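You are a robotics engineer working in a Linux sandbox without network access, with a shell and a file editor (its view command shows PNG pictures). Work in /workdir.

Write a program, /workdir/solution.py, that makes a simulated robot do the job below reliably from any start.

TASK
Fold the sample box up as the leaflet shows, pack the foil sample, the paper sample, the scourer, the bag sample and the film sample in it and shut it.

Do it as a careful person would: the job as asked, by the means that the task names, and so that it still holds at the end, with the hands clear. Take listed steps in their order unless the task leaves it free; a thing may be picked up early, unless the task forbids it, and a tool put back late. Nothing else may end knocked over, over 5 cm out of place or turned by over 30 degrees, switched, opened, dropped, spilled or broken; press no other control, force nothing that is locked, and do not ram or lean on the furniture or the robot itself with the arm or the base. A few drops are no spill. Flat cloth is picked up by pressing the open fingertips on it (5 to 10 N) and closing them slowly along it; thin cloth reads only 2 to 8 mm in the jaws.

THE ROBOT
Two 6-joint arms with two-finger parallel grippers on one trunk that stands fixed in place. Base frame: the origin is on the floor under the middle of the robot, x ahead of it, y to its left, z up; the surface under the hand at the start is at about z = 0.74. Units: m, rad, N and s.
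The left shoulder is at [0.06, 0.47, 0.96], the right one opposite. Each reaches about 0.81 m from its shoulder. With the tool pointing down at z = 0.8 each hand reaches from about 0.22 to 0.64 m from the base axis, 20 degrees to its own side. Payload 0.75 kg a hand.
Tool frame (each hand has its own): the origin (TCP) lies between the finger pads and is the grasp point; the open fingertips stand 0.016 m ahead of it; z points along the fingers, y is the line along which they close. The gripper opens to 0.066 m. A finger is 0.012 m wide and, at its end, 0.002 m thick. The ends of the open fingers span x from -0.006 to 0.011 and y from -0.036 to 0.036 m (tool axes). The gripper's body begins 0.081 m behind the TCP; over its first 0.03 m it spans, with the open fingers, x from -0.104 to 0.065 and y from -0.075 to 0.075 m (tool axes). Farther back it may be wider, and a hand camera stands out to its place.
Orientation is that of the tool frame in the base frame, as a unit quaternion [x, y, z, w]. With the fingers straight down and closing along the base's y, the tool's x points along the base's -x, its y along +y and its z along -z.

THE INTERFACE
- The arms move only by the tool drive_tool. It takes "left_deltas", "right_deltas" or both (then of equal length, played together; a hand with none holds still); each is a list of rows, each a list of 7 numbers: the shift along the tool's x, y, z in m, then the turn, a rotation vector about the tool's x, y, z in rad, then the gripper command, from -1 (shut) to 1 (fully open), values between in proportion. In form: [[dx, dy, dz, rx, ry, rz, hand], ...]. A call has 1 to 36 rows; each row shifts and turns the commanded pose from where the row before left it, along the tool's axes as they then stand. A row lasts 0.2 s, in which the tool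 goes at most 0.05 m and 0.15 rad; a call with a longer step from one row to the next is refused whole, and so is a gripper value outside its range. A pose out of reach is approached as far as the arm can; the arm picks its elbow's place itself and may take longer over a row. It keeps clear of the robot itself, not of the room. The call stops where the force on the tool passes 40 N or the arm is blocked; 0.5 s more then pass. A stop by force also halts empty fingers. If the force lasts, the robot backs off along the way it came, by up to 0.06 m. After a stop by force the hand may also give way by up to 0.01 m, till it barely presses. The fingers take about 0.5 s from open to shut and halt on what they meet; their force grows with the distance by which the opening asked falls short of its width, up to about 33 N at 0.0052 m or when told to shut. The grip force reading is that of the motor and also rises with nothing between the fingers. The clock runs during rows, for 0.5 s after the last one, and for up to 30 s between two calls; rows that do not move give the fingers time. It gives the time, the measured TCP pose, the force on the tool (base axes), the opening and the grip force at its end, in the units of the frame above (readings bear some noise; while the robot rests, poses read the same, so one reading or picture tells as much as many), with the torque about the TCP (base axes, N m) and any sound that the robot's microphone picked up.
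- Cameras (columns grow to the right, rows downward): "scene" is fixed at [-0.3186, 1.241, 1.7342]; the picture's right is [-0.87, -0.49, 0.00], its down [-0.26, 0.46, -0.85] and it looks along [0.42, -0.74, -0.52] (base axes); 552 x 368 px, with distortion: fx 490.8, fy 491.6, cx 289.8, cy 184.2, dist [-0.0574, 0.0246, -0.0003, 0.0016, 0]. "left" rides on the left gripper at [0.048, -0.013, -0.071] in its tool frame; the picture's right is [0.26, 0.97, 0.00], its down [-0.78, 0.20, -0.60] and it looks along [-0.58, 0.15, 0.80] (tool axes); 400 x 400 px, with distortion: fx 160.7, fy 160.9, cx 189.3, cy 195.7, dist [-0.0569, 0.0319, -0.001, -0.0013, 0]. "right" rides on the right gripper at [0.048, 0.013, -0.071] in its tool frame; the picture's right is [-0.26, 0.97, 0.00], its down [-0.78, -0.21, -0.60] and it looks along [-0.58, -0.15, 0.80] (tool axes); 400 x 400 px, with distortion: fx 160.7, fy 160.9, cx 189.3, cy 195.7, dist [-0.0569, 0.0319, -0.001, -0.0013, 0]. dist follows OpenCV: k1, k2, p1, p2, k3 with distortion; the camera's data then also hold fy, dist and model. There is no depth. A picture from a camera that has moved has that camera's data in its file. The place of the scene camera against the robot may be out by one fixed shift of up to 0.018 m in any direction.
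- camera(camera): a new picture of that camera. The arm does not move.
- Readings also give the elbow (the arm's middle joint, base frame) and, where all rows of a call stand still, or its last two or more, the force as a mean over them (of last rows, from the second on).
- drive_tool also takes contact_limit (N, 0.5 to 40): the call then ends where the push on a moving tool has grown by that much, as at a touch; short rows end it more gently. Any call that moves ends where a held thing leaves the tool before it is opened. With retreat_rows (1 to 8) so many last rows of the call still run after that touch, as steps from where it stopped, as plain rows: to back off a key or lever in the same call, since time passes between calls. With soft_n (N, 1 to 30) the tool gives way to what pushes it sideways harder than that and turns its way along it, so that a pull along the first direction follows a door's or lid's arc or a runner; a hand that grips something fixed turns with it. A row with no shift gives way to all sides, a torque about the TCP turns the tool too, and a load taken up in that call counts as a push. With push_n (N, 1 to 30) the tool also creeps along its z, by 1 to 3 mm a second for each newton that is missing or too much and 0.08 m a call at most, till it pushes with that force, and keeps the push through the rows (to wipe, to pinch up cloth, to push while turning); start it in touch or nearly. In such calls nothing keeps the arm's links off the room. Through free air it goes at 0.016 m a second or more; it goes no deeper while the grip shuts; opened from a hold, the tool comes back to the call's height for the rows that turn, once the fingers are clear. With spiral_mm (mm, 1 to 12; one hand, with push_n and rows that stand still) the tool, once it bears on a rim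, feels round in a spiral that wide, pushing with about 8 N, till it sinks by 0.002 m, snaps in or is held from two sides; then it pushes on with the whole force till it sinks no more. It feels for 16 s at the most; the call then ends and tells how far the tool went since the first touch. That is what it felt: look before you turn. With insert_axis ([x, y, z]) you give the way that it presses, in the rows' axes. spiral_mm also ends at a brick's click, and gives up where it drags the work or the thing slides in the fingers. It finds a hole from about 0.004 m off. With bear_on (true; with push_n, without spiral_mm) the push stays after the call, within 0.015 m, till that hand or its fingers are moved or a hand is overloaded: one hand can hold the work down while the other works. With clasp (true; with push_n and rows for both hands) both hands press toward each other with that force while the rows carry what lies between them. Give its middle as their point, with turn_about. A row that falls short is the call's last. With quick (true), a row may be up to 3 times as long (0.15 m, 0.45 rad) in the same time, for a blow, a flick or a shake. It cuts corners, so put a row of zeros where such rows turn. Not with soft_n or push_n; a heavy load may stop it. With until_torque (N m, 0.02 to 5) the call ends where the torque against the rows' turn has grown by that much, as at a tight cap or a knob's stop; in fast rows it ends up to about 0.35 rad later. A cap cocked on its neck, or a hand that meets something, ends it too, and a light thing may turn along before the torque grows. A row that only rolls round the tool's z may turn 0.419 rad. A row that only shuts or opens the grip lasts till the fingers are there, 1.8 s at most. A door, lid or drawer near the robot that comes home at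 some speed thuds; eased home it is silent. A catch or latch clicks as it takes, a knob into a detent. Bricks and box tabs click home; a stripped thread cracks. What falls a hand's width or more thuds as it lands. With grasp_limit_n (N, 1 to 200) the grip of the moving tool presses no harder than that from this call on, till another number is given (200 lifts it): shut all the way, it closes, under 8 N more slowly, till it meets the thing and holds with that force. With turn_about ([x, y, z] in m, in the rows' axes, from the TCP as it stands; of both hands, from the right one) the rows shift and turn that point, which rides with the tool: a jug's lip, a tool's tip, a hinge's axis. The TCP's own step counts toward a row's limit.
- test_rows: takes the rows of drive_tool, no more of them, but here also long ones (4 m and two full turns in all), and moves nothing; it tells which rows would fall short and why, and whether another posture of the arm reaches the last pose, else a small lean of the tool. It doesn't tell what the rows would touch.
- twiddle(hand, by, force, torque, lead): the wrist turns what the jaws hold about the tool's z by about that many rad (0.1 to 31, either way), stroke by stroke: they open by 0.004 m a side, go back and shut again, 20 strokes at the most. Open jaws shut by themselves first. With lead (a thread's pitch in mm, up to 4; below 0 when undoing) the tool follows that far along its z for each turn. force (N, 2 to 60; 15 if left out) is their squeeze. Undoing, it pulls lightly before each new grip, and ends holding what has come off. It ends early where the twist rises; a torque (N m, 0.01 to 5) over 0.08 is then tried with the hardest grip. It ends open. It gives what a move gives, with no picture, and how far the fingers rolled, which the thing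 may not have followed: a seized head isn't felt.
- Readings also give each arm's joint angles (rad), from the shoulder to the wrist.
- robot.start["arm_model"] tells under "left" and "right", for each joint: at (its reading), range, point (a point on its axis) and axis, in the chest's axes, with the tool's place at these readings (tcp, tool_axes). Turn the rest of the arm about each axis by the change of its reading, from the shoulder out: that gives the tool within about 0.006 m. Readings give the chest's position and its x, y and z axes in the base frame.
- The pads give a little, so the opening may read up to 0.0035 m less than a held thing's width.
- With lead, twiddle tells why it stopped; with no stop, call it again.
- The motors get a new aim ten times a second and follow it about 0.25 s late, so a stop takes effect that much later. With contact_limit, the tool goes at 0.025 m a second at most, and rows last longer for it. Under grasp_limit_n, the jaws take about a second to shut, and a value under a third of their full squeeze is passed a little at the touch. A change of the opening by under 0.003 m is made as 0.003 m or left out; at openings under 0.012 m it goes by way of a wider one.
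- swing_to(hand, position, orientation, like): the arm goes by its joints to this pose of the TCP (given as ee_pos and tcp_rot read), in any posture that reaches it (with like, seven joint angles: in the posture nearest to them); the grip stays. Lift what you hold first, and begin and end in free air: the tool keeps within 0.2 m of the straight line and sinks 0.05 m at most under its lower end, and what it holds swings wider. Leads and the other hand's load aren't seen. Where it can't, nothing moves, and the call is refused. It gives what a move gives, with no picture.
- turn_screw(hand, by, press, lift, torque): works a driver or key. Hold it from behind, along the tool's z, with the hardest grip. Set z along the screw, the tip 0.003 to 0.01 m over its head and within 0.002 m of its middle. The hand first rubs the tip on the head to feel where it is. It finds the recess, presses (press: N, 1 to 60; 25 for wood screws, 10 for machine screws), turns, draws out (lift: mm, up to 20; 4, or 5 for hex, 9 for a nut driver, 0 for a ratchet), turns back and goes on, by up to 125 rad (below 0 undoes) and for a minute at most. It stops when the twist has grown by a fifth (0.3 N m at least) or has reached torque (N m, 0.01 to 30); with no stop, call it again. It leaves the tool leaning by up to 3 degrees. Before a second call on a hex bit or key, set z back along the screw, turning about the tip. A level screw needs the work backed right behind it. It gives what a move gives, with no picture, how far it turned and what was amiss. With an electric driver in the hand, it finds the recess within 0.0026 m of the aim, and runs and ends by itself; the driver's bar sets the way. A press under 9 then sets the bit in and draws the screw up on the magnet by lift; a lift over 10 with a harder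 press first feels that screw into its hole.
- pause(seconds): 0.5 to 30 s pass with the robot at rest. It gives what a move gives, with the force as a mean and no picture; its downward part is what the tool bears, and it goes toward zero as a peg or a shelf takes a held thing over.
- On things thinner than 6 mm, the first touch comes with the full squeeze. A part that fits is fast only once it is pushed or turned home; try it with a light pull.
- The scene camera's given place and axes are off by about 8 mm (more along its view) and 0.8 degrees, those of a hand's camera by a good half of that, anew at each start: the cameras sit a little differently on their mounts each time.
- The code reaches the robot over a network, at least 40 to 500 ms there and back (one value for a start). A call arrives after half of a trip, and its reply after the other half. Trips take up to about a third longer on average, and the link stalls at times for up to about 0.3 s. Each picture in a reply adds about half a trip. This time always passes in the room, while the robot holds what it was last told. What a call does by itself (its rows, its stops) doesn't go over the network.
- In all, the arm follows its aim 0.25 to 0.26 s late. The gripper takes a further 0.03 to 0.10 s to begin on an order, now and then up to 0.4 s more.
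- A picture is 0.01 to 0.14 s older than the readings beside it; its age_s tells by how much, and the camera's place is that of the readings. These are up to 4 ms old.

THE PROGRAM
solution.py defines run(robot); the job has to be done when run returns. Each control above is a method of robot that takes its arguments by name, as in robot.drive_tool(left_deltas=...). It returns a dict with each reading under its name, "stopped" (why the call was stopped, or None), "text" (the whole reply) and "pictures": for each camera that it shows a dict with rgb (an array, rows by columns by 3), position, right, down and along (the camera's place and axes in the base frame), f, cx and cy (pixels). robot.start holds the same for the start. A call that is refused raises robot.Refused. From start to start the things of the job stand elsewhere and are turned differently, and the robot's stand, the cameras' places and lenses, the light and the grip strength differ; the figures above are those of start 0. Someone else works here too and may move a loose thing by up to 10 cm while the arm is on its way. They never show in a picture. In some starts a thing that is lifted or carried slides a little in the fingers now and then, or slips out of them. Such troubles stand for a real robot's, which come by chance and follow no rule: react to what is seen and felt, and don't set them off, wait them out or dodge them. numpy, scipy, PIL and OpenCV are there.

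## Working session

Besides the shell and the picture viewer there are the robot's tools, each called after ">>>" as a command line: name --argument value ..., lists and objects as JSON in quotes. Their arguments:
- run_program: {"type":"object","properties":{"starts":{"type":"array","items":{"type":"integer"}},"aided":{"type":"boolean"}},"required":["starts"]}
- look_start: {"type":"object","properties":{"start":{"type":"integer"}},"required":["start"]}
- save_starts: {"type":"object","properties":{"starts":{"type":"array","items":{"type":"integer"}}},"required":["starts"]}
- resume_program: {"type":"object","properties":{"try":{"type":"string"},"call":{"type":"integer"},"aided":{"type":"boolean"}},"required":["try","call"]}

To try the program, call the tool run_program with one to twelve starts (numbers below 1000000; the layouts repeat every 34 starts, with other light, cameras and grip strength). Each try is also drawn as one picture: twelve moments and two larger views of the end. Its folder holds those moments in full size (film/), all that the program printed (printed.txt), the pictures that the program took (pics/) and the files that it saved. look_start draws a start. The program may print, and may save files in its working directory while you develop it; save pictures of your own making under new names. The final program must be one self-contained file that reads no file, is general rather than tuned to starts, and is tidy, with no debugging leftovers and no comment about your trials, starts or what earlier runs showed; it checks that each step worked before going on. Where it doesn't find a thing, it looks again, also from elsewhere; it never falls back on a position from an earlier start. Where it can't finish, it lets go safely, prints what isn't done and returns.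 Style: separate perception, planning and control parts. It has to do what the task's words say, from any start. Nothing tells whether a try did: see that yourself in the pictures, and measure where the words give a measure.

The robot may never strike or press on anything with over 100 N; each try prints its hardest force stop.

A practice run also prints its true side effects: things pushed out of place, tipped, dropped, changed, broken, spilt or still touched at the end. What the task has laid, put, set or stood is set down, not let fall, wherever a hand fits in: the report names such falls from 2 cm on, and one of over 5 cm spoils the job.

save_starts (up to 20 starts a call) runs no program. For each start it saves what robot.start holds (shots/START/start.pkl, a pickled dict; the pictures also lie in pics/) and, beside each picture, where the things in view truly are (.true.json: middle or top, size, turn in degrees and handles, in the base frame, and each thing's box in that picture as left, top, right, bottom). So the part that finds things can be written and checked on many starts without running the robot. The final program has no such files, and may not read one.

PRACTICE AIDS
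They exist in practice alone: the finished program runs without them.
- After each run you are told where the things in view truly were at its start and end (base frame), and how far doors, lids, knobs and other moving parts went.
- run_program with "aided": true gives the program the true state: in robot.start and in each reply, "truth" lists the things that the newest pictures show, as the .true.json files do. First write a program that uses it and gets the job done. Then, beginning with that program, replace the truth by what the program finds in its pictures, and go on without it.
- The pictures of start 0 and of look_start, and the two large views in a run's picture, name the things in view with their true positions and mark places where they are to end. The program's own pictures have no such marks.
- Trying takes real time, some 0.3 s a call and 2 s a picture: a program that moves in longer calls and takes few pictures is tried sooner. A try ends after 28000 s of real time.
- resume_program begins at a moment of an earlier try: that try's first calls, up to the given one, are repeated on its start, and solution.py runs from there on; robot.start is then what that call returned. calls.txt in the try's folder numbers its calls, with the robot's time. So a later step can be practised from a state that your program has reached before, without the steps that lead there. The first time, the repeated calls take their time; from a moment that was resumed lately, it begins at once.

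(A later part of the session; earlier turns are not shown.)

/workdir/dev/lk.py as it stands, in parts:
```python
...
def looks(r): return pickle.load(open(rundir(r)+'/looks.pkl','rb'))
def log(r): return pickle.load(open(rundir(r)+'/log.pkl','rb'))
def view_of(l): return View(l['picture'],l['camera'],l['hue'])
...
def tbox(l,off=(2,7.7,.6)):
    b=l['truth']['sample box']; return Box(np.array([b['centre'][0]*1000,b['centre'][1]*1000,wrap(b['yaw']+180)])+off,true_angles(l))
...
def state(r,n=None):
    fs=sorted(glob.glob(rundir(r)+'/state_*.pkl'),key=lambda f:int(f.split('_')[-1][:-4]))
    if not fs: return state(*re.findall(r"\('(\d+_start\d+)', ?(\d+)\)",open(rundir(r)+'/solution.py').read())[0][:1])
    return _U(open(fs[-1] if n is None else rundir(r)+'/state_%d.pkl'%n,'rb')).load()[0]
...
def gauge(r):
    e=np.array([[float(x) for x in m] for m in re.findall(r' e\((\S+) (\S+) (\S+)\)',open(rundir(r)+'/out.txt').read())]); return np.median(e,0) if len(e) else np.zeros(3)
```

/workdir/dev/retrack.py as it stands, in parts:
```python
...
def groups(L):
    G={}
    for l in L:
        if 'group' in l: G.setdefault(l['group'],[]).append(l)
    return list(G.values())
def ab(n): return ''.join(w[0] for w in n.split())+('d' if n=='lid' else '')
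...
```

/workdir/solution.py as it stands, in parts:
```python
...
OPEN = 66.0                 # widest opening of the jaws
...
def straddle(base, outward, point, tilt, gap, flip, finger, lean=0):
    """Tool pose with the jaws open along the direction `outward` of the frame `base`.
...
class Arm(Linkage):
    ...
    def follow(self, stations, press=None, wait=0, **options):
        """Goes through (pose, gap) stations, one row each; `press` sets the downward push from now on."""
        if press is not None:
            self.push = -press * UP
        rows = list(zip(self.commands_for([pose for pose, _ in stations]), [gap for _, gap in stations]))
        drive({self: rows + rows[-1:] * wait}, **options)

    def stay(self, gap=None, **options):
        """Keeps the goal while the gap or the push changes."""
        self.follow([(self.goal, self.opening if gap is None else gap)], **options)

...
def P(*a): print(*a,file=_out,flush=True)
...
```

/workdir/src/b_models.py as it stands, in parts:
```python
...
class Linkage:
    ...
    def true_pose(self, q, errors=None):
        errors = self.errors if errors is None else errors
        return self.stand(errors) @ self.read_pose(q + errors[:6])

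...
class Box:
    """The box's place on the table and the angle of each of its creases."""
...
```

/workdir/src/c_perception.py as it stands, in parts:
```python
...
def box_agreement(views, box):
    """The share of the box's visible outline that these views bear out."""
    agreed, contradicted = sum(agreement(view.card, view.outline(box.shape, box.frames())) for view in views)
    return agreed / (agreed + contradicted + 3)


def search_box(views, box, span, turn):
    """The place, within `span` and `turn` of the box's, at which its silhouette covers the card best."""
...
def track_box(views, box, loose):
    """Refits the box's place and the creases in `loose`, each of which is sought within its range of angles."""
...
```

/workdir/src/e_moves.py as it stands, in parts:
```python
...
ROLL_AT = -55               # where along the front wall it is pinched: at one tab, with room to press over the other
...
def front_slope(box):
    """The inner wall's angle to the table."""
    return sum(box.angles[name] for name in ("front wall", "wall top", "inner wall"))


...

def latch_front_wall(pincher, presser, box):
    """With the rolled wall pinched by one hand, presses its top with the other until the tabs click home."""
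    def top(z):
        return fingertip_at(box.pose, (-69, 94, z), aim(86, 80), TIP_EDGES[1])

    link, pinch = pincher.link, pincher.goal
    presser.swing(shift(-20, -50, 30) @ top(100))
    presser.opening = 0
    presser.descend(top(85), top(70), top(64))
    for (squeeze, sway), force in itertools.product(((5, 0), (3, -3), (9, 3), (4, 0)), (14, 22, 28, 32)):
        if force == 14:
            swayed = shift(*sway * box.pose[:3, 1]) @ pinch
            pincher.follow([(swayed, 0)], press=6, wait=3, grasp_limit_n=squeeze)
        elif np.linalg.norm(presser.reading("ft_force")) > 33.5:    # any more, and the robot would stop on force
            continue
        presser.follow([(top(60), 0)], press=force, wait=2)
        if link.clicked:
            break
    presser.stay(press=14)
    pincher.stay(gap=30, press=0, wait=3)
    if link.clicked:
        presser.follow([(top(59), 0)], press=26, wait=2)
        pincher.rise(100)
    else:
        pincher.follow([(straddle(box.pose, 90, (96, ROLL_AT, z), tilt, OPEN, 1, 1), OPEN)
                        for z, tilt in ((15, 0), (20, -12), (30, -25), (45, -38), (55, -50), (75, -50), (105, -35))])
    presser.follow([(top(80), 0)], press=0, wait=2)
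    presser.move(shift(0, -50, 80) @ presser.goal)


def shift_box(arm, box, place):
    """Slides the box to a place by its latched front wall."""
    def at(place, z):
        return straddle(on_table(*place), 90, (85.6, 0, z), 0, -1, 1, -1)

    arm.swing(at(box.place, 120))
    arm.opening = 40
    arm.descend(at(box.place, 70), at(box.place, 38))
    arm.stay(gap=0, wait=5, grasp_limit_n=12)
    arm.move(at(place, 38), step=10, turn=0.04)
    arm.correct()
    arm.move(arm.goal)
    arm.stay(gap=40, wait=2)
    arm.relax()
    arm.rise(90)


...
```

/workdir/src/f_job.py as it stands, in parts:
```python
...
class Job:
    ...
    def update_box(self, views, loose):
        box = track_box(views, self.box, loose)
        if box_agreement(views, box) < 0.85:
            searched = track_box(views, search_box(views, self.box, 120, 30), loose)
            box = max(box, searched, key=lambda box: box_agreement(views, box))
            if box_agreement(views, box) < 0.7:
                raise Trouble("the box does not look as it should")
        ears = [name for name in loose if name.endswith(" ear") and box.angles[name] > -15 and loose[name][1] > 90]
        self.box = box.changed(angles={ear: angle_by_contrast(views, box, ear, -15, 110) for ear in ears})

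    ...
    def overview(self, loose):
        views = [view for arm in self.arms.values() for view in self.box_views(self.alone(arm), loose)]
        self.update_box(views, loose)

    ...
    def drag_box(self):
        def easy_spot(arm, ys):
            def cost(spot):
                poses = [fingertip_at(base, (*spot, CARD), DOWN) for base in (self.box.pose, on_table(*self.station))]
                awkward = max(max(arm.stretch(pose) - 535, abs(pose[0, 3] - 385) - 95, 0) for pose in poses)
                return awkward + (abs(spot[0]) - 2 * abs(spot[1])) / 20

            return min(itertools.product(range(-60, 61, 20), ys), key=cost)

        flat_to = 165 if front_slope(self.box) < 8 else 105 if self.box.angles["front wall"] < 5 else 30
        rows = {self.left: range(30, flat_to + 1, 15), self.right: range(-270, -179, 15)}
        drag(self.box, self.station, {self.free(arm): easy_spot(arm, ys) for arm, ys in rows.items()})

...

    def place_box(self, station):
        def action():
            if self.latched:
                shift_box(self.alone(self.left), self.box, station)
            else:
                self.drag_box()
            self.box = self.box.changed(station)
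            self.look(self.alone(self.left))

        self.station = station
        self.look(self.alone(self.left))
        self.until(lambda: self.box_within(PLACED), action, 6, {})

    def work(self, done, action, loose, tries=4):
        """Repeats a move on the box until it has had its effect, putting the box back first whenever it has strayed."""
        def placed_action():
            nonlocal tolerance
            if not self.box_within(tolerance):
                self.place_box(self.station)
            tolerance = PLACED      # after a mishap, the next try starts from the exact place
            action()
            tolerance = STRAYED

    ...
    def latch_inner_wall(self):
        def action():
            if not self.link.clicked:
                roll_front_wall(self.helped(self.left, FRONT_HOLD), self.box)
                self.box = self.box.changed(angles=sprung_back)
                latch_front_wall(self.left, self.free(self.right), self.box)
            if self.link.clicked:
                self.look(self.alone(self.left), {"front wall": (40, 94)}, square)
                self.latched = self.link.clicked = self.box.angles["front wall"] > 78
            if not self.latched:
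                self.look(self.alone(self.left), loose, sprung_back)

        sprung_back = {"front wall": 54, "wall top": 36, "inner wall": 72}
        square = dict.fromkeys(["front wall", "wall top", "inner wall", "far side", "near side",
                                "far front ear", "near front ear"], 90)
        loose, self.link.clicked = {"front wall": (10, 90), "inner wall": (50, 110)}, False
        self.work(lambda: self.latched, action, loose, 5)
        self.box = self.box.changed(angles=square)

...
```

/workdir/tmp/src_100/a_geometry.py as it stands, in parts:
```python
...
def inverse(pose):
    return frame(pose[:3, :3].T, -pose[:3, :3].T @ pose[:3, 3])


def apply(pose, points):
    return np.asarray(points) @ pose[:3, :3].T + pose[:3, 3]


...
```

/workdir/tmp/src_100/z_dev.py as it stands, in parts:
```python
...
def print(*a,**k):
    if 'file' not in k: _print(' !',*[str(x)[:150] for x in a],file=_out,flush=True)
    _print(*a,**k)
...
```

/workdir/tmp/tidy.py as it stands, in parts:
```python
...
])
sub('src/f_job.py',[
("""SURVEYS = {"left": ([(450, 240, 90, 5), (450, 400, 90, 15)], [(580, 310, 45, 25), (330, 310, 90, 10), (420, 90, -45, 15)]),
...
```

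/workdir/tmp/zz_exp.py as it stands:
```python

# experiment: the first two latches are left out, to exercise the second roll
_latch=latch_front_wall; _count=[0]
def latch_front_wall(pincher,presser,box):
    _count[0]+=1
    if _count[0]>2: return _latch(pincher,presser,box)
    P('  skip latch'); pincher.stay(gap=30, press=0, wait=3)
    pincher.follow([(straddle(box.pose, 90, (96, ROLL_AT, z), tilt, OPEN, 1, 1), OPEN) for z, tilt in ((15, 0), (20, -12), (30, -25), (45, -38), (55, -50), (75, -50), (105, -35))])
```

```bash
cd /workdir && for s in 250 253 266 269 271 275 283; do echo == $s; sed -n '/^10 /,$p' runs/106_start$s/out.txt | grep -v "Backing off: stopped\|held thing" | cut -c1-110; done
```

```text
== 250
10 #339 t548 roll the inner wall over and latch it
  skip latch
  #361 t586 [418.6, -9.5, -7.0] e(5 5 1.0) a0.97 fw=53/52 ~wt=36/30 iw=91/77 ~ffe=95/89
  #365 t591 [419.0, -9.4, -7.0] e(5 5 1.0) a0.93 ~wt=36/30 ~iw=91/77 ~ffe=95/89
  #377 t609 [417.7, 43.7, -3.7] e(5 15 0.3) a0.90 ~fw=53/40 ~wt=36/29 ~iw=91/74 ~ffe=95/89 ~nfe=92/85
  #391 STOP stopped in row 3 (left hand): the force on the tool passed its limit at 40 N (the readings are fro
  #406 t656 [422.8, 34.1, -4.2] e(4 3 0.8) a0.96 fw=50/51 ~wt=36/23 iw=53/64
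  skip latch
  #431 t699 [427.1, 29.8, -6.7] e(7 26 0.3) a0.86 fw=83/52 iw=59/77 ~ffe=95/89
  #445 STOP stopped in row 3 (left hand): the force on the tool passed its limit at 40 N (the readings are fro
  #460 t745 [425.8, 7.5, -7.5] e(4 3 0.5) a0.98 fw=52/52 ~wt=36/22 iw=64/77
  #465 t752 [426.1, 7.5, -7.4] e(4 3 0.6) a0.97 ~wt=36/22 ~iw=64/77
  #476 t769 [419.9, 40.5, -4.0] e(4 15 1.0) a0.92 ~fw=52/40 ~wt=36/20 ~iw=64/74 ~nfe=92/78
  #490 STOP stopped in row 3 (left hand): the force on the tool passed its limit at 40 N (the readings are fro
  #505 t816 [423.9, 29.9, -5.1] e(4 4 0.9) a0.97 fw=50/52 ~wt=36/15 iw=51/69
FAILED stopped in row 3 (left hand): the force on the tool passed its limit at 40 N (the readings are from aft
end #506 t816 fw=52 wt=15 iw=69 bw=0 ld=-1 f=0 fs=88 ffe=92 fbe=89 fw=0 ns=85 nfe=92 nbe=92 nw=0
== 253
10 #357 t696 roll the inner wall over and latch it
  skip latch
  #379 t742 [415.3, -11.1, -6.5] e(3 3 0.5) a0.96 fw=52/52 ~wt=36/29 iw=74/79 ~ffe=96/89
  #383 t748 [415.6, -11.3, -6.5] e(4 3 0.5) a0.97 ~wt=36/29 ~iw=74/79 ~ffe=96/89
  #394 t768 [418.6, 42.0, -4.0] e(4 13 -0.0) a0.94 ~fw=52/41 ~wt=36/28 ~ffe=96/89 ~nfe=91/85
  #408 STOP stopped in row 3 (left hand): the force on the tool passed its limit at 40 N (the readings are fro
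  #423 t824 [420.9, 27.0, -5.8] e(3 3 0.2) a0.97 fw=51/52 ~wt=36/20 iw=63/79
  skip latch
  #447 t874 [419.0, 0.5, -8.3] e(3 4 -0.3) a0.96 fw=52/52 ~wt=36/17 iw=63/79 ~ffe=96/90
  #451 t880 [419.4, 0.7, -8.3] e(3 4 -0.3) a0.97 ~wt=36/17 ~iw=63/79 ~ffe=96/90
  #463 t902 [417.3, 40.3, -3.9] e(1 13 0.1) a0.91 ~fw=52/40 ~wt=36/17 ~iw=63/78 ~ffe=96/90 ~nfe=91/79
  #477 STOP stopped in row 3 (left hand): the force on the tool passed its limit at 40 N (the readings are fro
  #492 t958 [422.4, 24.7, -6.1] e(2 3 -0.1) a0.97 fw=50/52 ~wt=36/11 iw=56/79
  #517 heard: click, click
  #523 latch_front_wall 
  #528 t1032 [421.2, 19.6, -6.3] e(0 3 0.7) a0.99 fw=86/90 ~wt=90/81 ~iw=90/98
end #528 t1032 fw=90 wt=81 iw=98 bw=0 ld=0 f=0 fs=91 ffe=90 fbe=91 fw=0 ns=89 nfe=90 nbe=92 nw=0
== 266
10 #441 t614 roll the inner wall over and latch it
  skip latch
  #463 t648 [420.8, -14.9, -8.0] e(4 2 0.0) a0.94 fw=52/52 ~wt=36/29 iw=75/73
  #467 t652 [421.2, -14.4, -8.1] e(4 3 -0.1) a0.97 ~wt=36/29
  #478 t667 [417.9, 26.7, -4.0] e(3 3 -0.0) a0.82 ~fw=52/40 ~wt=36/27 ~iw=75/68 ~nfe=89/77
  #492 STOP stopped in row 3 (left hand): the force on the tool passed its limit at 40 N (the readings are fro
  #507 t708 [422.6, 17.6, -5.5] e(4 2 0.5) a0.96 fw=53/52 ~wt=36/27 iw=64/73
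  skip latch
  #532 t746 [421.9, -9.3, -8.3] e(4 2 -0.3) a0.97 fw=52/52 iw=73/73
  #536 t750 [422.4, -9.3, -8.4] e(4 2 -0.4) a0.98 
  #549 t766 [418.8, 30.4, -4.9] e(4 2 0.1) a0.87 ~fw=52/41 ~wt=36/30 ~nfe=89/82
  #576 heard: click, click
  #582 latch_front_wall 
  #587 t823 [416.1, 24.9, -5.0] e(1 2 1.0) a0.99 fw=85/90 ~wt=90/81 ~iw=90/98
end #587 t823 fw=90 wt=81 iw=98 bw=0 ld=0 f=0 fs=89 ffe=90 fbe=88 fw=0 ns=89 nfe=90 nbe=91 nw=0
== 269
10 #317 t520 roll the inner wall over and latch it
  skip latch
  #339 t559 [425.7, -13.7, -8.9] e(-3 2 0.1) a0.95 fw=51/52 ~wt=36/23 iw=68/77
  #343 t564 [426.2, -12.9, -9.1] e(-3 3 -0.1) a0.96 ~wt=36/23 ~iw=68/77
  #354 t581 [417.7, 28.7, -4.6] e(-4 6 -0.6) a0.84 ~fw=51/40 ~wt=36/21 ~nfe=90/77
  #369 STOP stopped in row 4 (left hand): the force on the tool passed its limit at 40 N (the readings are fro
  #384 t632 [420.7, 22.5, -5.6] e(-3 2 -0.6) a0.94 fw=51/52 ~wt=36/22 iw=65/77
  skip latch
  #408 t675 [420.0, -5.4, -8.1] e(-3 3 -0.1) a0.93 fw=52/52 ~wt=36/29 iw=75/77
  #412 t680 [420.5, -4.9, -8.3] e(-3 3 -0.3) a0.96 ~wt=36/29
  #423 t697 [418.8, 30.2, -4.4] e(-3 2 -0.4) a0.85 ~fw=52/41 ~wt=36/28 ~nfe=90/85
  #452 heard: click, click
  #459 latch_front_wall 
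  #464 t766 [417.7, 23.5, -4.9] e(-6 2 0.1) a0.99 fw=86/90 ~wt=90/81 ~iw=90/98
end #464 t766 fw=90 wt=81 iw=98 bw=-0 ld=0 f=0 fs=91 ffe=90 fbe=92 fw=0 ns=89 nfe=90 nbe=92 nw=0
== 271
10 #382 t561 roll the inner wall over and latch it
  skip latch
  #404 t597 [419.7, -9.6, -7.8] e(5 -2 -0.8) a0.95 fw=51/51 ~wt=36/29 iw=69/74
  #408 t601 [420.0, -9.7, -7.8] e(5 -2 -0.8) a0.98 ~wt=36/29 ~iw=69/74
  #419 t617 [417.7, 27.9, -4.1] e(5 -1 -0.1) a0.86 ~fw=51/40 ~wt=36/27 ~nfe=88/77
  skip latch
  #445 t658 [421.0, 7.6, -6.9] e(6 -0 -0.9) a0.94 fw=53/52 ~wt=36/20 iw=59/74
  #449 t661 [421.3, 7.2, -7.0] e(6 -1 -1.0) a0.99 ~wt=36/20 ~iw=59/74
  #460 t677 [417.2, 26.7, -3.5] e(3 -1 -0.5) a0.83 ~fw=53/40 ~wt=36/19 ~iw=59/72 ~nfe=88/75
  #502 heard: click, click
  #508 latch_front_wall 
  #513 t757 [419.7, 28.8, -3.6] e(3 -2 -0.6) a0.99 fw=85/90 ~wt=90/79 ~iw=90/100
end #513 t757 fw=90 wt=79 iw=100 bw=0 ld=0 f=0 fs=89 ffe=90 fbe=88 fw=0 ns=89 nfe=90 nbe=90 nw=0
== 275
10 #358 t521 roll the inner wall over and latch it
  skip latch
  #380 t554 [410.0, -8.2, -6.1] e(3 7 0.9) a0.96 fw=52/52 ~wt=36/29 iw=69/74 ~ffe=95/89
  #384 t559 [410.3, -9.2, -5.9] e(3 6 1.1) a0.98 ~wt=36/29 ~iw=69/74 ~ffe=95/89
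  #395 t574 [417.1, 28.0, -4.1] e(2 6 0.9) a0.86 ~fw=52/40 ~wt=36/27 ~ffe=95/89 ~nfe=89/77
  #409 STOP stopped in row 3 (left hand): the force on the tool passed its limit at 40 N (the readings are fro
  #424 t614 [421.7, 18.3, -5.8] e(3 6 1.2) a0.99 fw=54/52 ~wt=36/28 iw=66/75
  skip latch
  #449 t652 [421.2, -6.3, -8.9] e(3 7 0.1) a0.95 fw=53/52 iw=72/74 ~ffe=95/90
  #453 t656 [421.8, -7.4, -8.6] e(4 6 0.4) a0.99 ~ffe=95/90
  #464 t671 [418.2, 30.1, -4.7] e(2 5 0.3) a0.87 ~fw=53/41 ~wt=36/30 ~ffe=95/90
  #494 heard: click, click
  #500 latch_front_wall 
  #505 t731 [416.5, 24.7, -4.8] e(1 6 1.2) a0.99 fw=84/90 ~wt=90/80 ~iw=90/99
end #505 t731 fw=90 wt=80 iw=99 bw=0 ld=0 f=0 fs=90 ffe=90 fbe=92 fw=0 ns=89 nfe=90 nbe=88 nw=0
== 283
10 #370 t640 roll the inner wall over and latch it
  skip latch
  #392 t681 [429.3, -2.4, -10.1] e(1 -2 -1.1) a0.95 fw=52/52 ~wt=36/30 iw=75/78
  #396 t687 [430.0, -2.1, -10.1] e(2 -2 -1.1) a0.98 ~wt=36/30
  #407 t705 [418.5, 33.3, -5.4] e(2 -2 -1.4) a0.90 ~fw=52/41 ~wt=36/29 ~nfe=92/86
  skip latch
  #433 t752 [420.9, 5.5, -8.5] e(2 -1 -0.5) a0.97 fw=52/52 ~wt=36/31 iw=77/78
  #437 t758 [421.1, 5.7, -8.6] e(2 -1 -0.6) a0.98 ~wt=36/31
  #448 t776 [418.3, 34.6, -5.5] e(2 -1 -0.5) a0.92 ~fw=52/41 ~wt=36/31 ~nfe=92/83
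  #473 heard: click, click
  #479 latch_front_wall 
  #484 t843 [415.1, 30.8, -5.1] e(0 -2 -0.1) a0.99 fw=83/90 ~wt=90/80 ~iw=90/99
end #484 t843 fw=90 wt=80 iw=99 bw=0 ld=-0 f=0 fs=90 ffe=90 fbe=89 fw=0 ns=90 nfe=90 nbe=94 nw=0
```

```bash
cd /workdir && cat dev/retrack.py; sed -n '/^def box_agreement/,/^def match_blank/p;/^def search_box/,/^def match_blank/p' src/c_perception.py | head -60; cat runs/104_*/out.txt runs/099_*/out.txt | grep -o " a[01]\.[0-9]*" | sort | uniq -c | tr '\n' ' '
```

```text
exec(open('/workdir/dev/lk.py').read())
def groups(L):
    G={}
    for l in L:
        if 'group' in l: G.setdefault(l['group'],[]).append(l)
    return list(G.values())
def ab(n): return ''.join(w[0] for w in n.split())+('d' if n=='lid' else '')
def offset(L):
    g=groups(L)[0]; return np.array(g[0]['box'][0])-tbox(g[-1],0).place
if __name__=='__main__':
  for r in sys.argv[1:]:
    L=looks(r); off=offset(L)
    for g in groups(L):
        V=[view_of(l) for l in g]; tb=tbox(g[-1],off); exp=g[0]['box'][1]; loose=g[0]['loose']
        b0=Box(g[0]['box'][0],{**tb.angles,**{n:exp[n] for n in loose}}); t=time.time(); b,d=track_box(V,b0,loose)
        print(g[-1]['n'],(b.place-tb.place).round(1),d[:3].round(1),'a%.2f/%.2f'%(box_agreement(V,b),box_agreement(V,tb)),*['%s=%.0f/%.0f'%(ab(n),b.angles[n],tb.angles[n]) for n in loose],'%.1fs'%(time.time()-t))
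def box_agreement(views, box):
    """The share of the box's visible outline that these views bear out."""
    agreed, contradicted = sum(agreement(view.card, view.outline(box.shape, box.frames())) for view in views)
    return agreed / (agreed + contradicted + 3)


def search_box(views, box, span, turn):
def search_box(views, box, span, turn):
    """The place, within `span` and `turn` of the box's, at which its silhouette covers the card best."""
    """The place, within `span` and `turn` of the box's, at which its silhouette covers the card best."""
    step = span / 12
    step = span / 12
    moves = np.mgrid[-span:span + 1:step, -span:span + 1:step, 0:1].reshape(3, -1).T
    moves = np.mgrid[-span:span + 1:step, -span:span + 1:step, 0:1].reshape(3, -1).T
    yaws = box.place[2] + np.linspace(-turn, turn, 2 * int(turn / step * 3) + 1)
    yaws = box.place[2] + np.linspace(-turn, turn, 2 * int(turn / step * 3) + 1)
    scores = np.zeros((len(yaws), len(moves)))
    scores = np.zeros((len(yaws), len(moves)))
    for view in views:
    for view in views:
        votes = np.nan_to_num(2 * view.card - 1)
        votes = np.nan_to_num(2 * view.card - 1)
        for k, yaw in enumerate(yaws):
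        for k, yaw in enumerate(yaws):
            frames = box.changed(np.r_[box.place[:2], yaw]).frames()
            frames = box.changed(np.r_[box.place[:2], yaw]).frames()
            outline = view.outline(box.shape, frames)
            outline = view.outline(box.shape, frames)
            points = box.shape.placed(frames, outline.chosen[::2])
            points = box.shape.placed(frames, outline.chosen[::2])
            outward = 1.2 * step * outline.normals[::2] @ view.camera[:3, :2].T
            outward = 1.2 * step * outline.normals[::2] @ view.camera[:3, :2].T
            for side in (-1, 1):
            for side in (-1, 1):
                pixels = view.project(points + side * outward + moves[:, None])
                pixels = view.project(points + side * outward + moves[:, None])
                scores[k] -= side * np.nansum(sample_at(votes, pixels), 1)
                scores[k] -= side * np.nansum(sample_at(votes, pixels), 1)
    k, best = np.unravel_index((scores - np.linalg.norm(moves, axis=1) / 50).argmax(), scores.shape)
    k, best = np.unravel_index((scores - np.linalg.norm(moves, axis=1) / 50).argmax(), scores.shape)
    return box.changed(np.r_[box.place[:2] + moves[best, :2], yaws[k]])
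    return box.changed(np.r_[box.place[:2] + moves[best, :2], yaws[k]])




def match_blank(view, box):
def match_blank(view, box):
      1  a0.86       2  a0.87       1  a0.88       2  a0.89       1  a0.90      11  a0.91      18  a0.92      27  a0.93      15  a0.94      25  a0.95      57  a0.96      54  a0.97     198  a0.98     533  a0.99 
```

```bash
cd /workdir && cat > tmp/rt.py <<'E'
exec(open('/workdir/dev/retrack.py').read().split("if __name__")[0])
for d in sorted(glob.glob('runs/106_*')+glob.glob('runs/104_*')):
    r=d[5:]; L=looks(r); off=gauge(r); out=open(d+'/out.txt').read()
    A={int(m[1]):float(m[2]) for m in re.finditer(r'#(\d+) t\d+ \[.*? a([01]\.\d+)',out)}
    for g in groups(L):
        if A.get(g[-1]['n'],1)>=0.935: continue
        V=[view_of(l) for l in g]; tb=tbox(g[-1],off); loose=g[0]['loose']; b0=Box(*g[0]['box'])
        t=time.time(); a=track_box(V,b0,loose); t1=time.time(); b=track_box(V,search_box(V,b0,120,30),loose); t2=time.time()
        f=lambda b:'a%.2f %s %s'%(box_agreement(V,b),(b.place-tb.place).round().astype(int),' '.join('%s%+.0f'%(ab(n),b.angles[n]-tb.angles.get(n,np.nan)) for n in loose))
        big=np.abs(a.place-b.place).max()>2 or any(abs(a.angles[n]-b.angles[n])>4 for n in loose)
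        if big: print(r[:3],r[9:],g[-1]['n'],f(a).ljust(45),'|',f(b).ljust(45),'%.1f %.1f'%(t1-t,t2-t1))
        else: print('.',end='')
E
time python3 tmp/rt.py
```

```text
104 241 327 a0.90 [1 0 0] nfe-30 ns-1                     | a0.94 [1 0 0] nfe+1 ns-1                      0.1 0.6
...104 243 365 a0.88 [2 0 0] nbe-29 ns-3                     | a0.90 [ 2 -1  0] nbe+9 ns-2                   0.1 0.5
...104 248 318 a0.90 [ 2 -2  0] nbe-44 ns-2                  | a0.93 [ 2 -2  0] nbe+1 ns-2                   0.1 0.5
.104 250 284 a0.88 [2 0 0] nbe-35 ns-2                     | a0.91 [ 1 -1  0] nbe+12 ns-2                  0.1 0.5
104 250 376 a0.84 [ 3 20  0] fw+35 iw+23                  | a0.86 [ 1 -6  0] fw-4 iw+10                   0.2 1.1
......104 253 410 a0.90 [ 2 -1  0] nbe-39 ns-2                  | a0.95 [ 2 -1  0] nbe+0 ns-2                   0.1 0.6
104 256 284 a0.90 [1 0 0] nfe-40 ns-2                     | a0.95 [1 0 0] nfe+0 ns-1                      0.1 0.7
104 257 350 a0.89 [ 1 -1  0] nbe-42 ns-2                  | a0.92 [ 1 -1  0] nbe+1 ns-2                   0.1 0.5
..104 260 264 a0.90 [ 1 -2  0] nbe-35 ns-2                  | a0.91 [ 1 -2  0] nbe-19 ns-2                  0.1 0.5
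.104 263 281 a0.91 [1 1 0] nfe-38 ns-1                     | a0.94 [1 0 0] nfe+0 ns-1                      0.1 0.7
104 263 313 a0.90 [ 2 -1  0] nbe-27 ns-3                  | a0.91 [ 2 -1  1] nbe-20 ns-2                  0.1 0.5
104 263 323 a0.92 [ 1 -1  0] nbe-3 ns-2                   | a0.92 [ 1 -1  0] nbe-36 ns-2                  0.1 0.5
..106 250 377 a0.72 [ 0  1 -1]                              | a0.90 [ 1 12 -1]                              0.0 0.6
106 250 431 a0.86 [ 3 23 -1] fw+31 iw-19                  | a0.97 [ 0  1 -1] fw-0 iw-1                    0.1 0.7
.106 253 303 a0.89 [ 1 -1 -1] nbe-40 ns-3                  | a0.92 [ 1 -1  0] nbe+8 ns-2                   0.1 0.6
106 253 463 a0.81 [-2  0  0]                              | a0.91 [-2 11  0]                              0.0 0.6
...106 266 387 a0.91 [ 0 -1  0] nbe-31 ns-2                  | a0.97 [ 0 -1  0] nbe+0 ns-2                   0.1 0.6
........106 269 408 a0.77 [ 3 23  0] fw+32 iw-21                  | a0.93 [0 1 0] fw+0 iw-2                       0.1 0.8
106 269 423 a0.85 [0 0 0]                                 | a0.92 [0 7 0]                                 0.0 0.6
..106 271 328 a0.88 [ 0 -2  1] nbe-31 ns-2                  | a0.91 [ 0 -2  1] nbe-3 ns-2                   0.1 0.5
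......106 279 285 a0.91 [0 0 0] nfe-38 ns-2                     | a0.94 [0 0 0] nfe+1 ns-1                      0.1 0.7
106 279 394 a0.86 [ 4 21  0] fw+34 iw-22                  | a0.96 [0 0 0] fw+1 iw-4                       0.1 0.7
106 279 398 a0.72 [ 5 25  0]                              | a0.69 [0 0 0]                                 0.0 0.6
106 279 416 a0.75 [ 4 22  0]                              | a0.75 [ 3 13  0]                              0.1 1.1
106 279 434 a0.71 [ 5 22  0]                              | a0.74 [ 3 16  0]                              0.1 1.1
..106 279 488 a0.68 [ 4 19  0]                              | a0.68 [ 3 12  0]                              0.1 1.1
106 279 500 a0.66 [ 5 21  0]                              | a0.67 [ 3 12  0]                              0.1 1.1
106 279 512 a0.72 [ 6 28  0] fw+40 iw-27                  | a0.93 [ 0 -2  0] fw-1 iw-11                   0.2 1.1
..106 283 316 a0.92 [ 0 -2  0] nbe-26 ns-2                  | a0.90 [ 0 -2  1] nbe+0 ns-2                   0.1 0.5
106 283 327 a0.90 [ 1 -2  0] nbe-45 ns-2                  | a0.90 [ 0 -2  0] nbe-6 ns-2                   0.1 0.5
..
real	1m1.161s
user	1m0.488s
sys	0m0.736s
```

```bash
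cd /workdir && python3 - <<'E'
def sub(f,a,b):
    s=open(f).read(); assert s.count(a)==1,(f,a); open(f,'w').write(s.replace(a,b))
j='src/f_job.py'
sub(j,'if box_agreement(views, box) < 0.85:','if box_agreement(views, box) < 0.93:')
sub(j,'''        flat_to = 165 if front_slope(self.box) < 8 else 105 if self.box.angles["front wall"] < 5 else 30
        rows = {self.left: range(30, flat_to + 1, 15), self.right: range(-270, -179, 15)}
''','''        flat_to = 165 if front_slope(self.box) < 8 else 105 if self.box.angles["front wall"] < 5 else 0
        rows = {self.left: range(min(30, flat_to), flat_to + 1, 15), self.right: range(-270, -179, 15)}
''')
sub(j,'def place_box(self, station):','def place_box(self, station, loose=None):')
sub(j,'action, 6, {})','action, 6, loose or {})')
sub(j,'''                self.place_box(self.station)
''','''                self.place_box(self.station, loose)
                self.overview(loose)
''')
sub(j,'self.work(lambda: self.latched, action, loose, 5)','self.work(lambda: self.latched, action, loose, 6)')
E
python3 - <<'E'
s=open('/workdir/src/e_moves.py').read()
f=s[s.index('def latch_front_wall'):s.index('def shift_box')].replace('def latch_front_wall','def _weak').replace('((5, 0), (3, -3), (9, 3), (4, 0)), (14, 22, 28, 32)','((5, 0),), (14,)')
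open('/workdir/tmp/zz_exp.py','w').write('\n'+f+'''_latch=latch_front_wall; _count=[0]
def latch_front_wall(pincher,presser,box):
    _count[0]+=1
    if _count[0]>2: return _latch(pincher,presser,box)
    if _count[0]==1: P('  weak latch'); return _weak(pincher,presser,box)
    P('  skip latch'); pincher.stay(gap=30, press=0, wait=3)
    pincher.follow([(straddle(box.pose, 90, (96, ROLL_AT, z), tilt, OPEN, 1, 1), OPEN) for z, tilt in ((15, 0), (20, -12), (30, -25), (45, -38), (55, -50), (75, -50), (105, -35))])
''')
E
python3 dev/dry2.py 3 7 2>&1 | tail -6; cp tmp/zz_exp.py src/; sh mk.sh 'place the box for its lid' 106_start279 372; rm src/zz_exp.py; python3 -m py_compile solution.py && echo ok; python3 dev/tr.py 106_start279 531 544 l fs,ns,ffe,nfe,fw,wt,iw | cut -c1-120;  python3 dev/tr.py 106_start279 559 573 l fs,ns,ffe,nfe,fw,wt,iw | cut -c1-120; python3 dev/tr.py 106_start250 378 392 l fs,ns,ffe,nfe,fw,wt,iw | cut -c1-120
```

```text
3 t987 calls 620 cpu 8 pa~3.4 fo~0.2 fo>2.4 pa>1.1 sc>2.0 ba>1.0 fi>0.7
7 t991 calls 623 cpu 10 ba~0.0 pa~0.0 fo>2.4 pa>1.1 sc>3.4 ba>1.0 fi>0.7
fold up the far side | lift<placed_action<_until<work | stretch left -584 [3, 7] 2
fold up the far side | swing<box_views<look<placed_action | apart left 27 [3, 7] 2
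crease the lid's wings and | swing<box_views<look<placed_action | apart right 38 [3, 7] 2
ok
531 [422 30 -4.1]  l(-85 295 214)g65/0 F(11 -5 -1) 90 82 90 78 40 28 72 
532 [423 31 -4.1]  l(-86 294 214)g65/0 F(11 -4 -1) 90 82 90 78 40 28 72 
534   l(52 108 50)g66/1 F(-16 11 11) 90 89 90 78 48 33 89 
535 [423 30 -4.1]  l(53 83 59)g66/1 F(15 -8 -6) 90 86 91 78 62 30 77 
536   l(51 83 73)g66/1 F(3 -1 4) 90 86 91 78 75 30 77 
537   l(52 87 73)g54/0 F(4 -1 5) 90 86 91 78 76 30 77 
538   l(45 79 46)g53/1 F(-10 6 0) 90 86 91 78 65 32 83 
539   l(48 79 44)g53/1 F(-13 8 7) 90 88 91 78 66 32 84 
540   l(50 75 38)g54/1 F(-7 5 12) 90 92 91 78 70 32 87 
541 [424 29 -5.1]  l(49 75 37)g50/17 F(-8 6 22) 90 92 91 78 70 23 97 
542 [427 28 -6.1]  l(50 74 40)g48/27 F(-27 17 23) 90 92 91 78 72 14 105 
543 [428 27 -6.1]  l(49 73 42)g51/9 F(17 -11 2) 90 92 91 78 75 26 93 stopped in row 4 (left hand): the force on the tool
544   l(49 74 41)g64/0 F(-8 5 -4) 90 86 91 78 63 26 77 
560 [429 28 -6.1]  l(-102 293 214)g64/0 F(9 -2 -1) 90 86 91 94 52 26 77 
561   l(-102 293 214)g64/0 F(9 -2 -1) 90 86 91 94 52 26 77 
563   l(54 103 52)g64/1 F(-16 12 6) 90 88 91 94 57 32 87 
564 [429 27 -6.1]  l(57 77 60)g65/0 F(20 -9 -6) 90 86 91 94 68 29 77 
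565   l(54 80 75)g65/1 F(4 -0 5) 90 86 91 94 79 29 77 
566   l(54 82 74)g54/0 F(3 -2 4) 90 86 91 94 80 29 77 
567 [428 27 -6.1]  l(48 78 45)g53/0 F(-6 4 -0) 90 86 91 94 67 30 84 
568   l(52 75 45)g54/1 F(-17 12 7) 90 86 91 94 70 30 83 
569   l(53 72 36)g51/1 F(-13 10 10) 90 92 91 94 75 31 88 
570 [429 26 -7.1]  l(53 71 36)g49/9 F(-11 7 18) 90 92 91 94 76 25 95 
571 [431 25 -7.1]  l(54 72 38)g45/27 F(-22 15 20) 90 92 91 94 78 14 106 
572 [432 24 -8.1]  l(53 73 46)g43/25 F(19 -15 6) 90 92 91 94 82 -2 121 stopped in row 7 (left hand): the force on the to
573   l(53 74 47)g57/0 F(7 -5 -2) 90 86 91 94 75 14 77 
380 [417 32 -3.2]  l(-75 294 213) F(12 -6 0) 88 85 89 85 40 29 74 
381 [417 33 -3.2]  l(-75 293 213) F(11 -7 -0) 88 85 89 85 40 29 74 
383   l(57 115 53) F(-15 12 9) 88 87 89 85 44 33 89 
384   l(55 86 59) F(19 -9 -7) 88 85 92 85 59 30 77 
385   l(57 90 77) F(3 -2 4) 88 85 92 85 70 30 77 
386   l(57 92 76)g54/0 F(3 -1 5) 88 85 92 85 72 30 77 
387   l(51 86 49)g55/0 F(-13 8 0) 88 85 92 85 59 31 82 
388 [417 33 -4.2]  l(51 85 47)g55/0 F(-16 11 8) 88 85 92 85 62 31 83 
389 [417 32 -4.2]  l(52 84 43)g52/1 F(-13 8 15) 90 90 92 85 63 32 88 
390 [418 31 -4.2]  l(53 81 41)g50/7 F(-5 5 25) 90 91 94 85 64 27 93 
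391 [421 30 -5.2]  l(52 80 43)g46/32 F(13 -6 1) 92 92 100 85 69 11 108 stopped in row 3 (left hand): the force on the to
392 [421 28 -5.2]  l(51 82 42)g59/1 F(1 1 -3) 88 85 92 85 57 23 77 
```

```bash
cd /workdir && cat > tmp/rolls.py <<'E'
exec(open('/workdir/dev/lk.py').read())
for d in sorted(sum((glob.glob('runs/%s*'%a) for a in sys.argv[1:]),[])):
    r=d[5:]; G=log(r); job=state(r); off=gauge(r); L=looks(r)
    for i,(n,c,k,rep,T) in enumerate(G):
        if k.get('grasp_limit_n')==60:
            model=[l for l in L if l['n']<n][-1]['truth']
            A=lambda j,name:G[j][4][name]['now']
            def fin(j):
                rep=G[j][3]; box=tbox(dict(truth=G[j][4]),off); q=np.delete(np.array(rep['left_joint angles']),2)
                return apply(inverse(box.pose)@job.left.true_pose(q),[4,(rep['left_finger_gap']*1000+1)/2,16])
            s=''; end='ok'
            for j in range(i,min(i+10,len(G))):
                if 'left_deltas' not in G[j][2]: 
                    if G[j][1]=='swing_to': break
                    continue
                if j<i+5: s+=' | %.0f,%.0f fw%.0f s%.0f'%(*fin(j)[1:],A(j,'front wall'),A(j,'front wall')+A(j,'wall top')+A(j,'inner wall'))
                if G[j][3]['stopped'] and 'force' in G[j][3]['stopped']: end='STOP'; break
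            print(r[:3],r[9:],n,'fw%.0f wt%.0f ears %.0f %.0f'%tuple(model[a]['now'] for a in ('front wall','wall top','left front ear','right front ear')),s,end)
E
python3 tmp/rolls.py 106 104_start25 099_start103 099_start57 096_start75 096_start80
```

```text
096 75 371 fw21 wt1 ears 91 92  | 107,46 fw70 s155 | 106,29 fw62 s171 | 102,19 fw58 s168 | 98,7 fw51 s162 ok
096 75 423 fw43 wt2 ears 89 87  | 100,46 fw78 s166 | 102,31 fw75 s186 | 97,24 fw80 s196 | 95,16 fw81 s206 | 93,21 fw82 s209 ok
096 80 383 fw19 wt1 ears 92 90  | 95,55 fw84 s156 | 96,33 fw81 s184 | 92,29 fw84 s188 | 90,25 fw91 s196 | 89,36 fw91 s198 STOP
096 80 410 fw49 wt1 ears 92 91  | 107,46 fw69 s151 | 105,30 fw62 s168 | 102,21 fw61 s174 | 99,15 fw58 s177 | 100,15 fw58 s177 ok
096 80 460 fw50 wt1 ears 89 89  | 105,48 fw73 s162 | 104,30 fw73 s184 | 101,22 fw76 s197 | 96,18 fw79 s202 | 94,24 fw80 s203 STOP
096 80 488 fw50 wt1 ears 92 89  | 105,53 fw74 s157 | 104,31 fw73 s184 | 101,23 fw75 s195 | 97,21 fw76 s196 | 96,28 fw77 s197 STOP
099 103 379 fw19 wt1 ears 90 91  | 92,56 fw88 s146 | 95,43 fw85 s169 | 97,30 fw82 s188 | 95,19 fw84 s203 | 91,12 fw87 s213 ok
099 103 430 fw52 wt39 ears 89 88  | 98,52 fw82 s190 | 102,37 fw72 s181 | 101,31 fw73 s184 | 98,21 fw75 s197 | 94,17 fw78 s203 ok
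099 57 333 fw22 wt1 ears 90 92  | 95,57 fw86 s146 | 96,43 fw83 s170 | 98,31 fw81 s185 | 95,21 fw82 s199 | 93,12 fw84 s212 ok
099 57 386 fw52 wt38 ears 90 90  | 95,60 fw85 s199 | 101,40 fw77 s190 | 100,28 fw72 s187 | 96,22 fw75 s197 | 94,18 fw78 s202 ok
104 250 342 fw20 wt1 ears 90 92  | 94,59 fw85 s144 | 97,44 fw81 s168 | 97,32 fw80 s185 | 95,23 fw81 s198 | 93,11 fw85 s214 ok
104 250 401 fw41 wt37 ears 90 86  | 101,55 fw78 s187 | 102,54 fw76 s186 | 95,55 fw83 s193 STOP
104 250 426 fw52 wt36 ears 90 92  | 96,60 fw81 s191 | 96,55 fw83 s193 | 89,56 fw90 s201 STOP
104 250 451 fw52 wt36 ears 90 91  | 93,59 fw85 s195 | 98,39 fw77 s187 | 98,29 fw76 s186 | 94,21 fw78 s199 ok
104 251 398 fw20 wt1 ears 97 91  | 93,57 fw86 s141 | 98,45 fw82 s168 | 97,31 fw82 s188 | 92,25 fw87 s195 | 90,12 fw90 s216 ok
104 253 468 fw20 wt1 ears 100 93  | 94,56 fw84 s143 | 96,43 fw80 s170 | 98,31 fw78 s185 | 95,22 fw80 s197 | 91,18 fw81 s202 ok
104 256 375 fw21 wt1 ears 98 90  | 95,57 fw84 s139 | 97,44 fw82 s170 | 99,29 fw80 s191 | 95,20 fw84 s202 | 92,12 fw86 s214 ok
104 257 408 fw21 wt1 ears 98 90  | 95,55 fw82 s141 | 97,42 fw80 s170 | 98,31 fw79 s186 | 94,25 fw81 s193 | 92,11 fw86 s217 ok
106 250 344 fw21 wt1 ears 92 92  | 97,58 fw83 s142 | 100,44 fw78 s168 | 99,31 fw78 s186 | 95,23 fw81 s198 | 94,11 fw85 s214 ok
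106 250 386 fw40 wt29 ears 89 85  | 106,53 fw72 s180 | 110,35 fw59 s172 | 109,33 fw62 s176 | 107,29 fw63 s182 | 103,27 fw64 s184 STOP
106 250 414 fw51 wt23 ears 92 92  | 97,49 fw82 s188 | 101,34 fw72 s179 | 100,31 fw73 s184 | 94,23 fw78 s198 | 92,17 fw80 s208 ok
106 250 440 fw52 wt32 ears 89 88  | 118,47 fw58 s167 | 127,39 fw45 s158 | 123,32 fw47 s169 | 117,32 fw50 s172 | 113,30 fw53 s175 STOP
106 250 485 fw40 wt20 ears 92 78  | 108,50 fw69 s168 | 112,36 fw58 s173 | 108,33 fw63 s178 | 104,29 fw65 s184 | 101,27 fw66 s186 STOP
106 253 362 fw21 wt1 ears 93 92  | 94,58 fw84 s140 | 98,44 fw80 s169 | 99,32 fw78 s184 | 96,23 fw80 s198 | 93,13 fw84 s212 ok
106 253 403 fw41 wt28 ears 89 85  | 108,53 fw68 s177 | 111,38 fw59 s170 | 110,32 fw60 s177 | 106,30 fw60 s180 | 104,28 fw63 s182 STOP
106 253 432 fw52 wt20 ears 93 92  | 98,46 fw78 s183 | 101,31 fw67 s182 | 100,29 fw68 s184 | 96,25 fw71 s192 | 93,21 fw75 s197 ok
106 253 472 fw40 wt17 ears 90 79  | 108,49 fw68 s164 | 110,34 fw59 s174 | 108,30 fw61 s180 | 107,29 fw62 s181 | 103,28 fw63 s182 STOP
106 253 500 fw52 wt11 ears 93 92  | 95,48 fw81 s176 | 99,36 fw72 s178 | 97,29 fw72 s186 | 94,21 fw75 s196 | 92,21 fw76 s197 ok
106 266 446 fw20 wt1 ears 88 89  | 93,56 fw86 s144 | 96,44 fw82 s169 | 96,30 fw81 s188 | 92,27 fw84 s193 | 91,11 fw89 s220 ok
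106 266 487 fw40 wt27 ears 88 77  | 95,50 fw83 s177 | 100,37 fw75 s176 | 96,34 fw79 s180 | 90,28 fw89 s191 | 89,26 fw91 s195 STOP
106 266 515 fw52 wt27 ears 89 89  | 97,46 fw79 s182 | 102,36 fw70 s177 | 98,31 fw75 s184 | 95,20 fw78 s201 ok
106 266 558 fw41 wt30 ears 88 82  | 100,46 fw78 s176 | 100,35 fw74 s178 | 96,33 fw78 s183 | 93,29 fw83 s188 | 89,30 fw88 s196 ok
106 269 322 fw22 wt1 ears 90 91  | 95,58 fw86 s145 | 97,43 fw84 s170 | 96,31 fw83 s187 | 96,20 fw83 s200 | 93,12 fw86 s212 ok
106 269 363 fw40 wt21 ears 89 77  | 99,50 fw80 s174 | 102,37 fw72 s176 | 99,34 fw77 s181 | 95,28 fw83 s188 | 92,23 fw91 s199 STOP
106 269 393 fw52 wt22 ears 90 91  | 96,48 fw84 s184 | 101,34 fw75 s181 | 99,30 fw77 s187 | 97,18 fw78 s201 | 95,17 fw78 s202 ok
106 269 432 fw41 wt28 ears 89 85  | 96,48 fw84 s186 | 101,35 fw75 s180 | 98,30 fw76 s185 | 96,19 fw77 s201 ok
106 271 387 fw20 wt1 ears 89 89  | 96,56 fw83 s141 | 96,44 fw82 s169 | 97,30 fw80 s186 | 94,22 fw82 s198 | 91,13 fw85 s213 ok
106 271 428 fw40 wt27 ears 89 77  | 99,49 fw79 s174 | 102,37 fw72 s175 | 98,35 fw77 s179 | 93,30 fw83 s187 | 89,27 fw91 s196 ok
106 271 469 fw40 wt19 ears 89 75  | 97,48 fw79 s170 | 100,37 fw74 s176 | 97,35 fw78 s181 | 93,32 fw82 s185 | 88,27 fw91 s196 ok
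106 275 363 fw21 wt1 ears 92 89  | 95,58 fw84 s141 | 98,44 fw82 s168 | 100,29 fw80 s187 | 94,22 fw84 s198 | 93,12 fw87 s213 ok
106 275 404 fw40 wt27 ears 89 77  | 95,48 fw83 s178 | 99,37 fw76 s176 | 96,34 fw80 s180 | 91,29 fw87 s189 | 88,26 fw91 s194 STOP
106 275 432 fw52 wt28 ears 92 89  | 99,48 fw80 s184 | 102,34 fw71 s177 | 99,31 fw74 s183 | 95,27 fw80 s190 | 93,16 fw79 s205 ok
106 275 473 fw41 wt30 ears 90 85  | 95,48 fw82 s184 | 100,33 fw73 s179 | 96,31 fw77 s183 | 92,27 fw82 s190 | 92,9 fw83 s216 ok
106 279 377 fw20 wt1 ears 90 94  | 94,57 fw84 s140 | 95,42 fw83 s170 | 96,31 fw81 s185 | 94,22 fw82 s198 | 91,10 fw86 s216 ok
106 279 537 fw40 wt28 ears 90 78  | 100,49 fw76 s184 | 102,32 fw65 s180 | 102,30 fw66 s182 | 98,24 fw70 s189 | 96,24 fw70 s190 STOP
106 279 566 fw52 wt26 ears 91 94  | 96,50 fw80 s186 | 101,31 fw67 s180 | 99,31 fw70 s183 | 94,23 fw75 s194 | 92,22 fw76 s196 STOP
106 279 614 fw45 wt14 ears 91 93  | 101,49 fw75 s169 | 104,36 fw66 s175 | 101,31 fw68 s181 | 100,26 fw68 s188 | 96,24 fw70 s190 STOP
106 283 375 fw19 wt1 ears 89 92  | 94,57 fw83 s141 | 96,41 fw81 s172 | 96,32 fw82 s186 | 95,22 fw83 s200 | 91,13 fw86 s212 ok
106 283 416 fw41 wt29 ears 89 86  | 97,48 fw79 s184 | 101,35 fw70 s177 | 99,30 fw70 s182 | 95,24 fw74 s195 | 93,20 fw75 s197 ok
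106 283 457 fw41 wt31 ears 89 83  | 97,50 fw81 s189 | 101,36 fw71 s180 | 99,31 fw72 s182 | 94,24 fw78 s196 | 92,18 fw78 s203 ok
```

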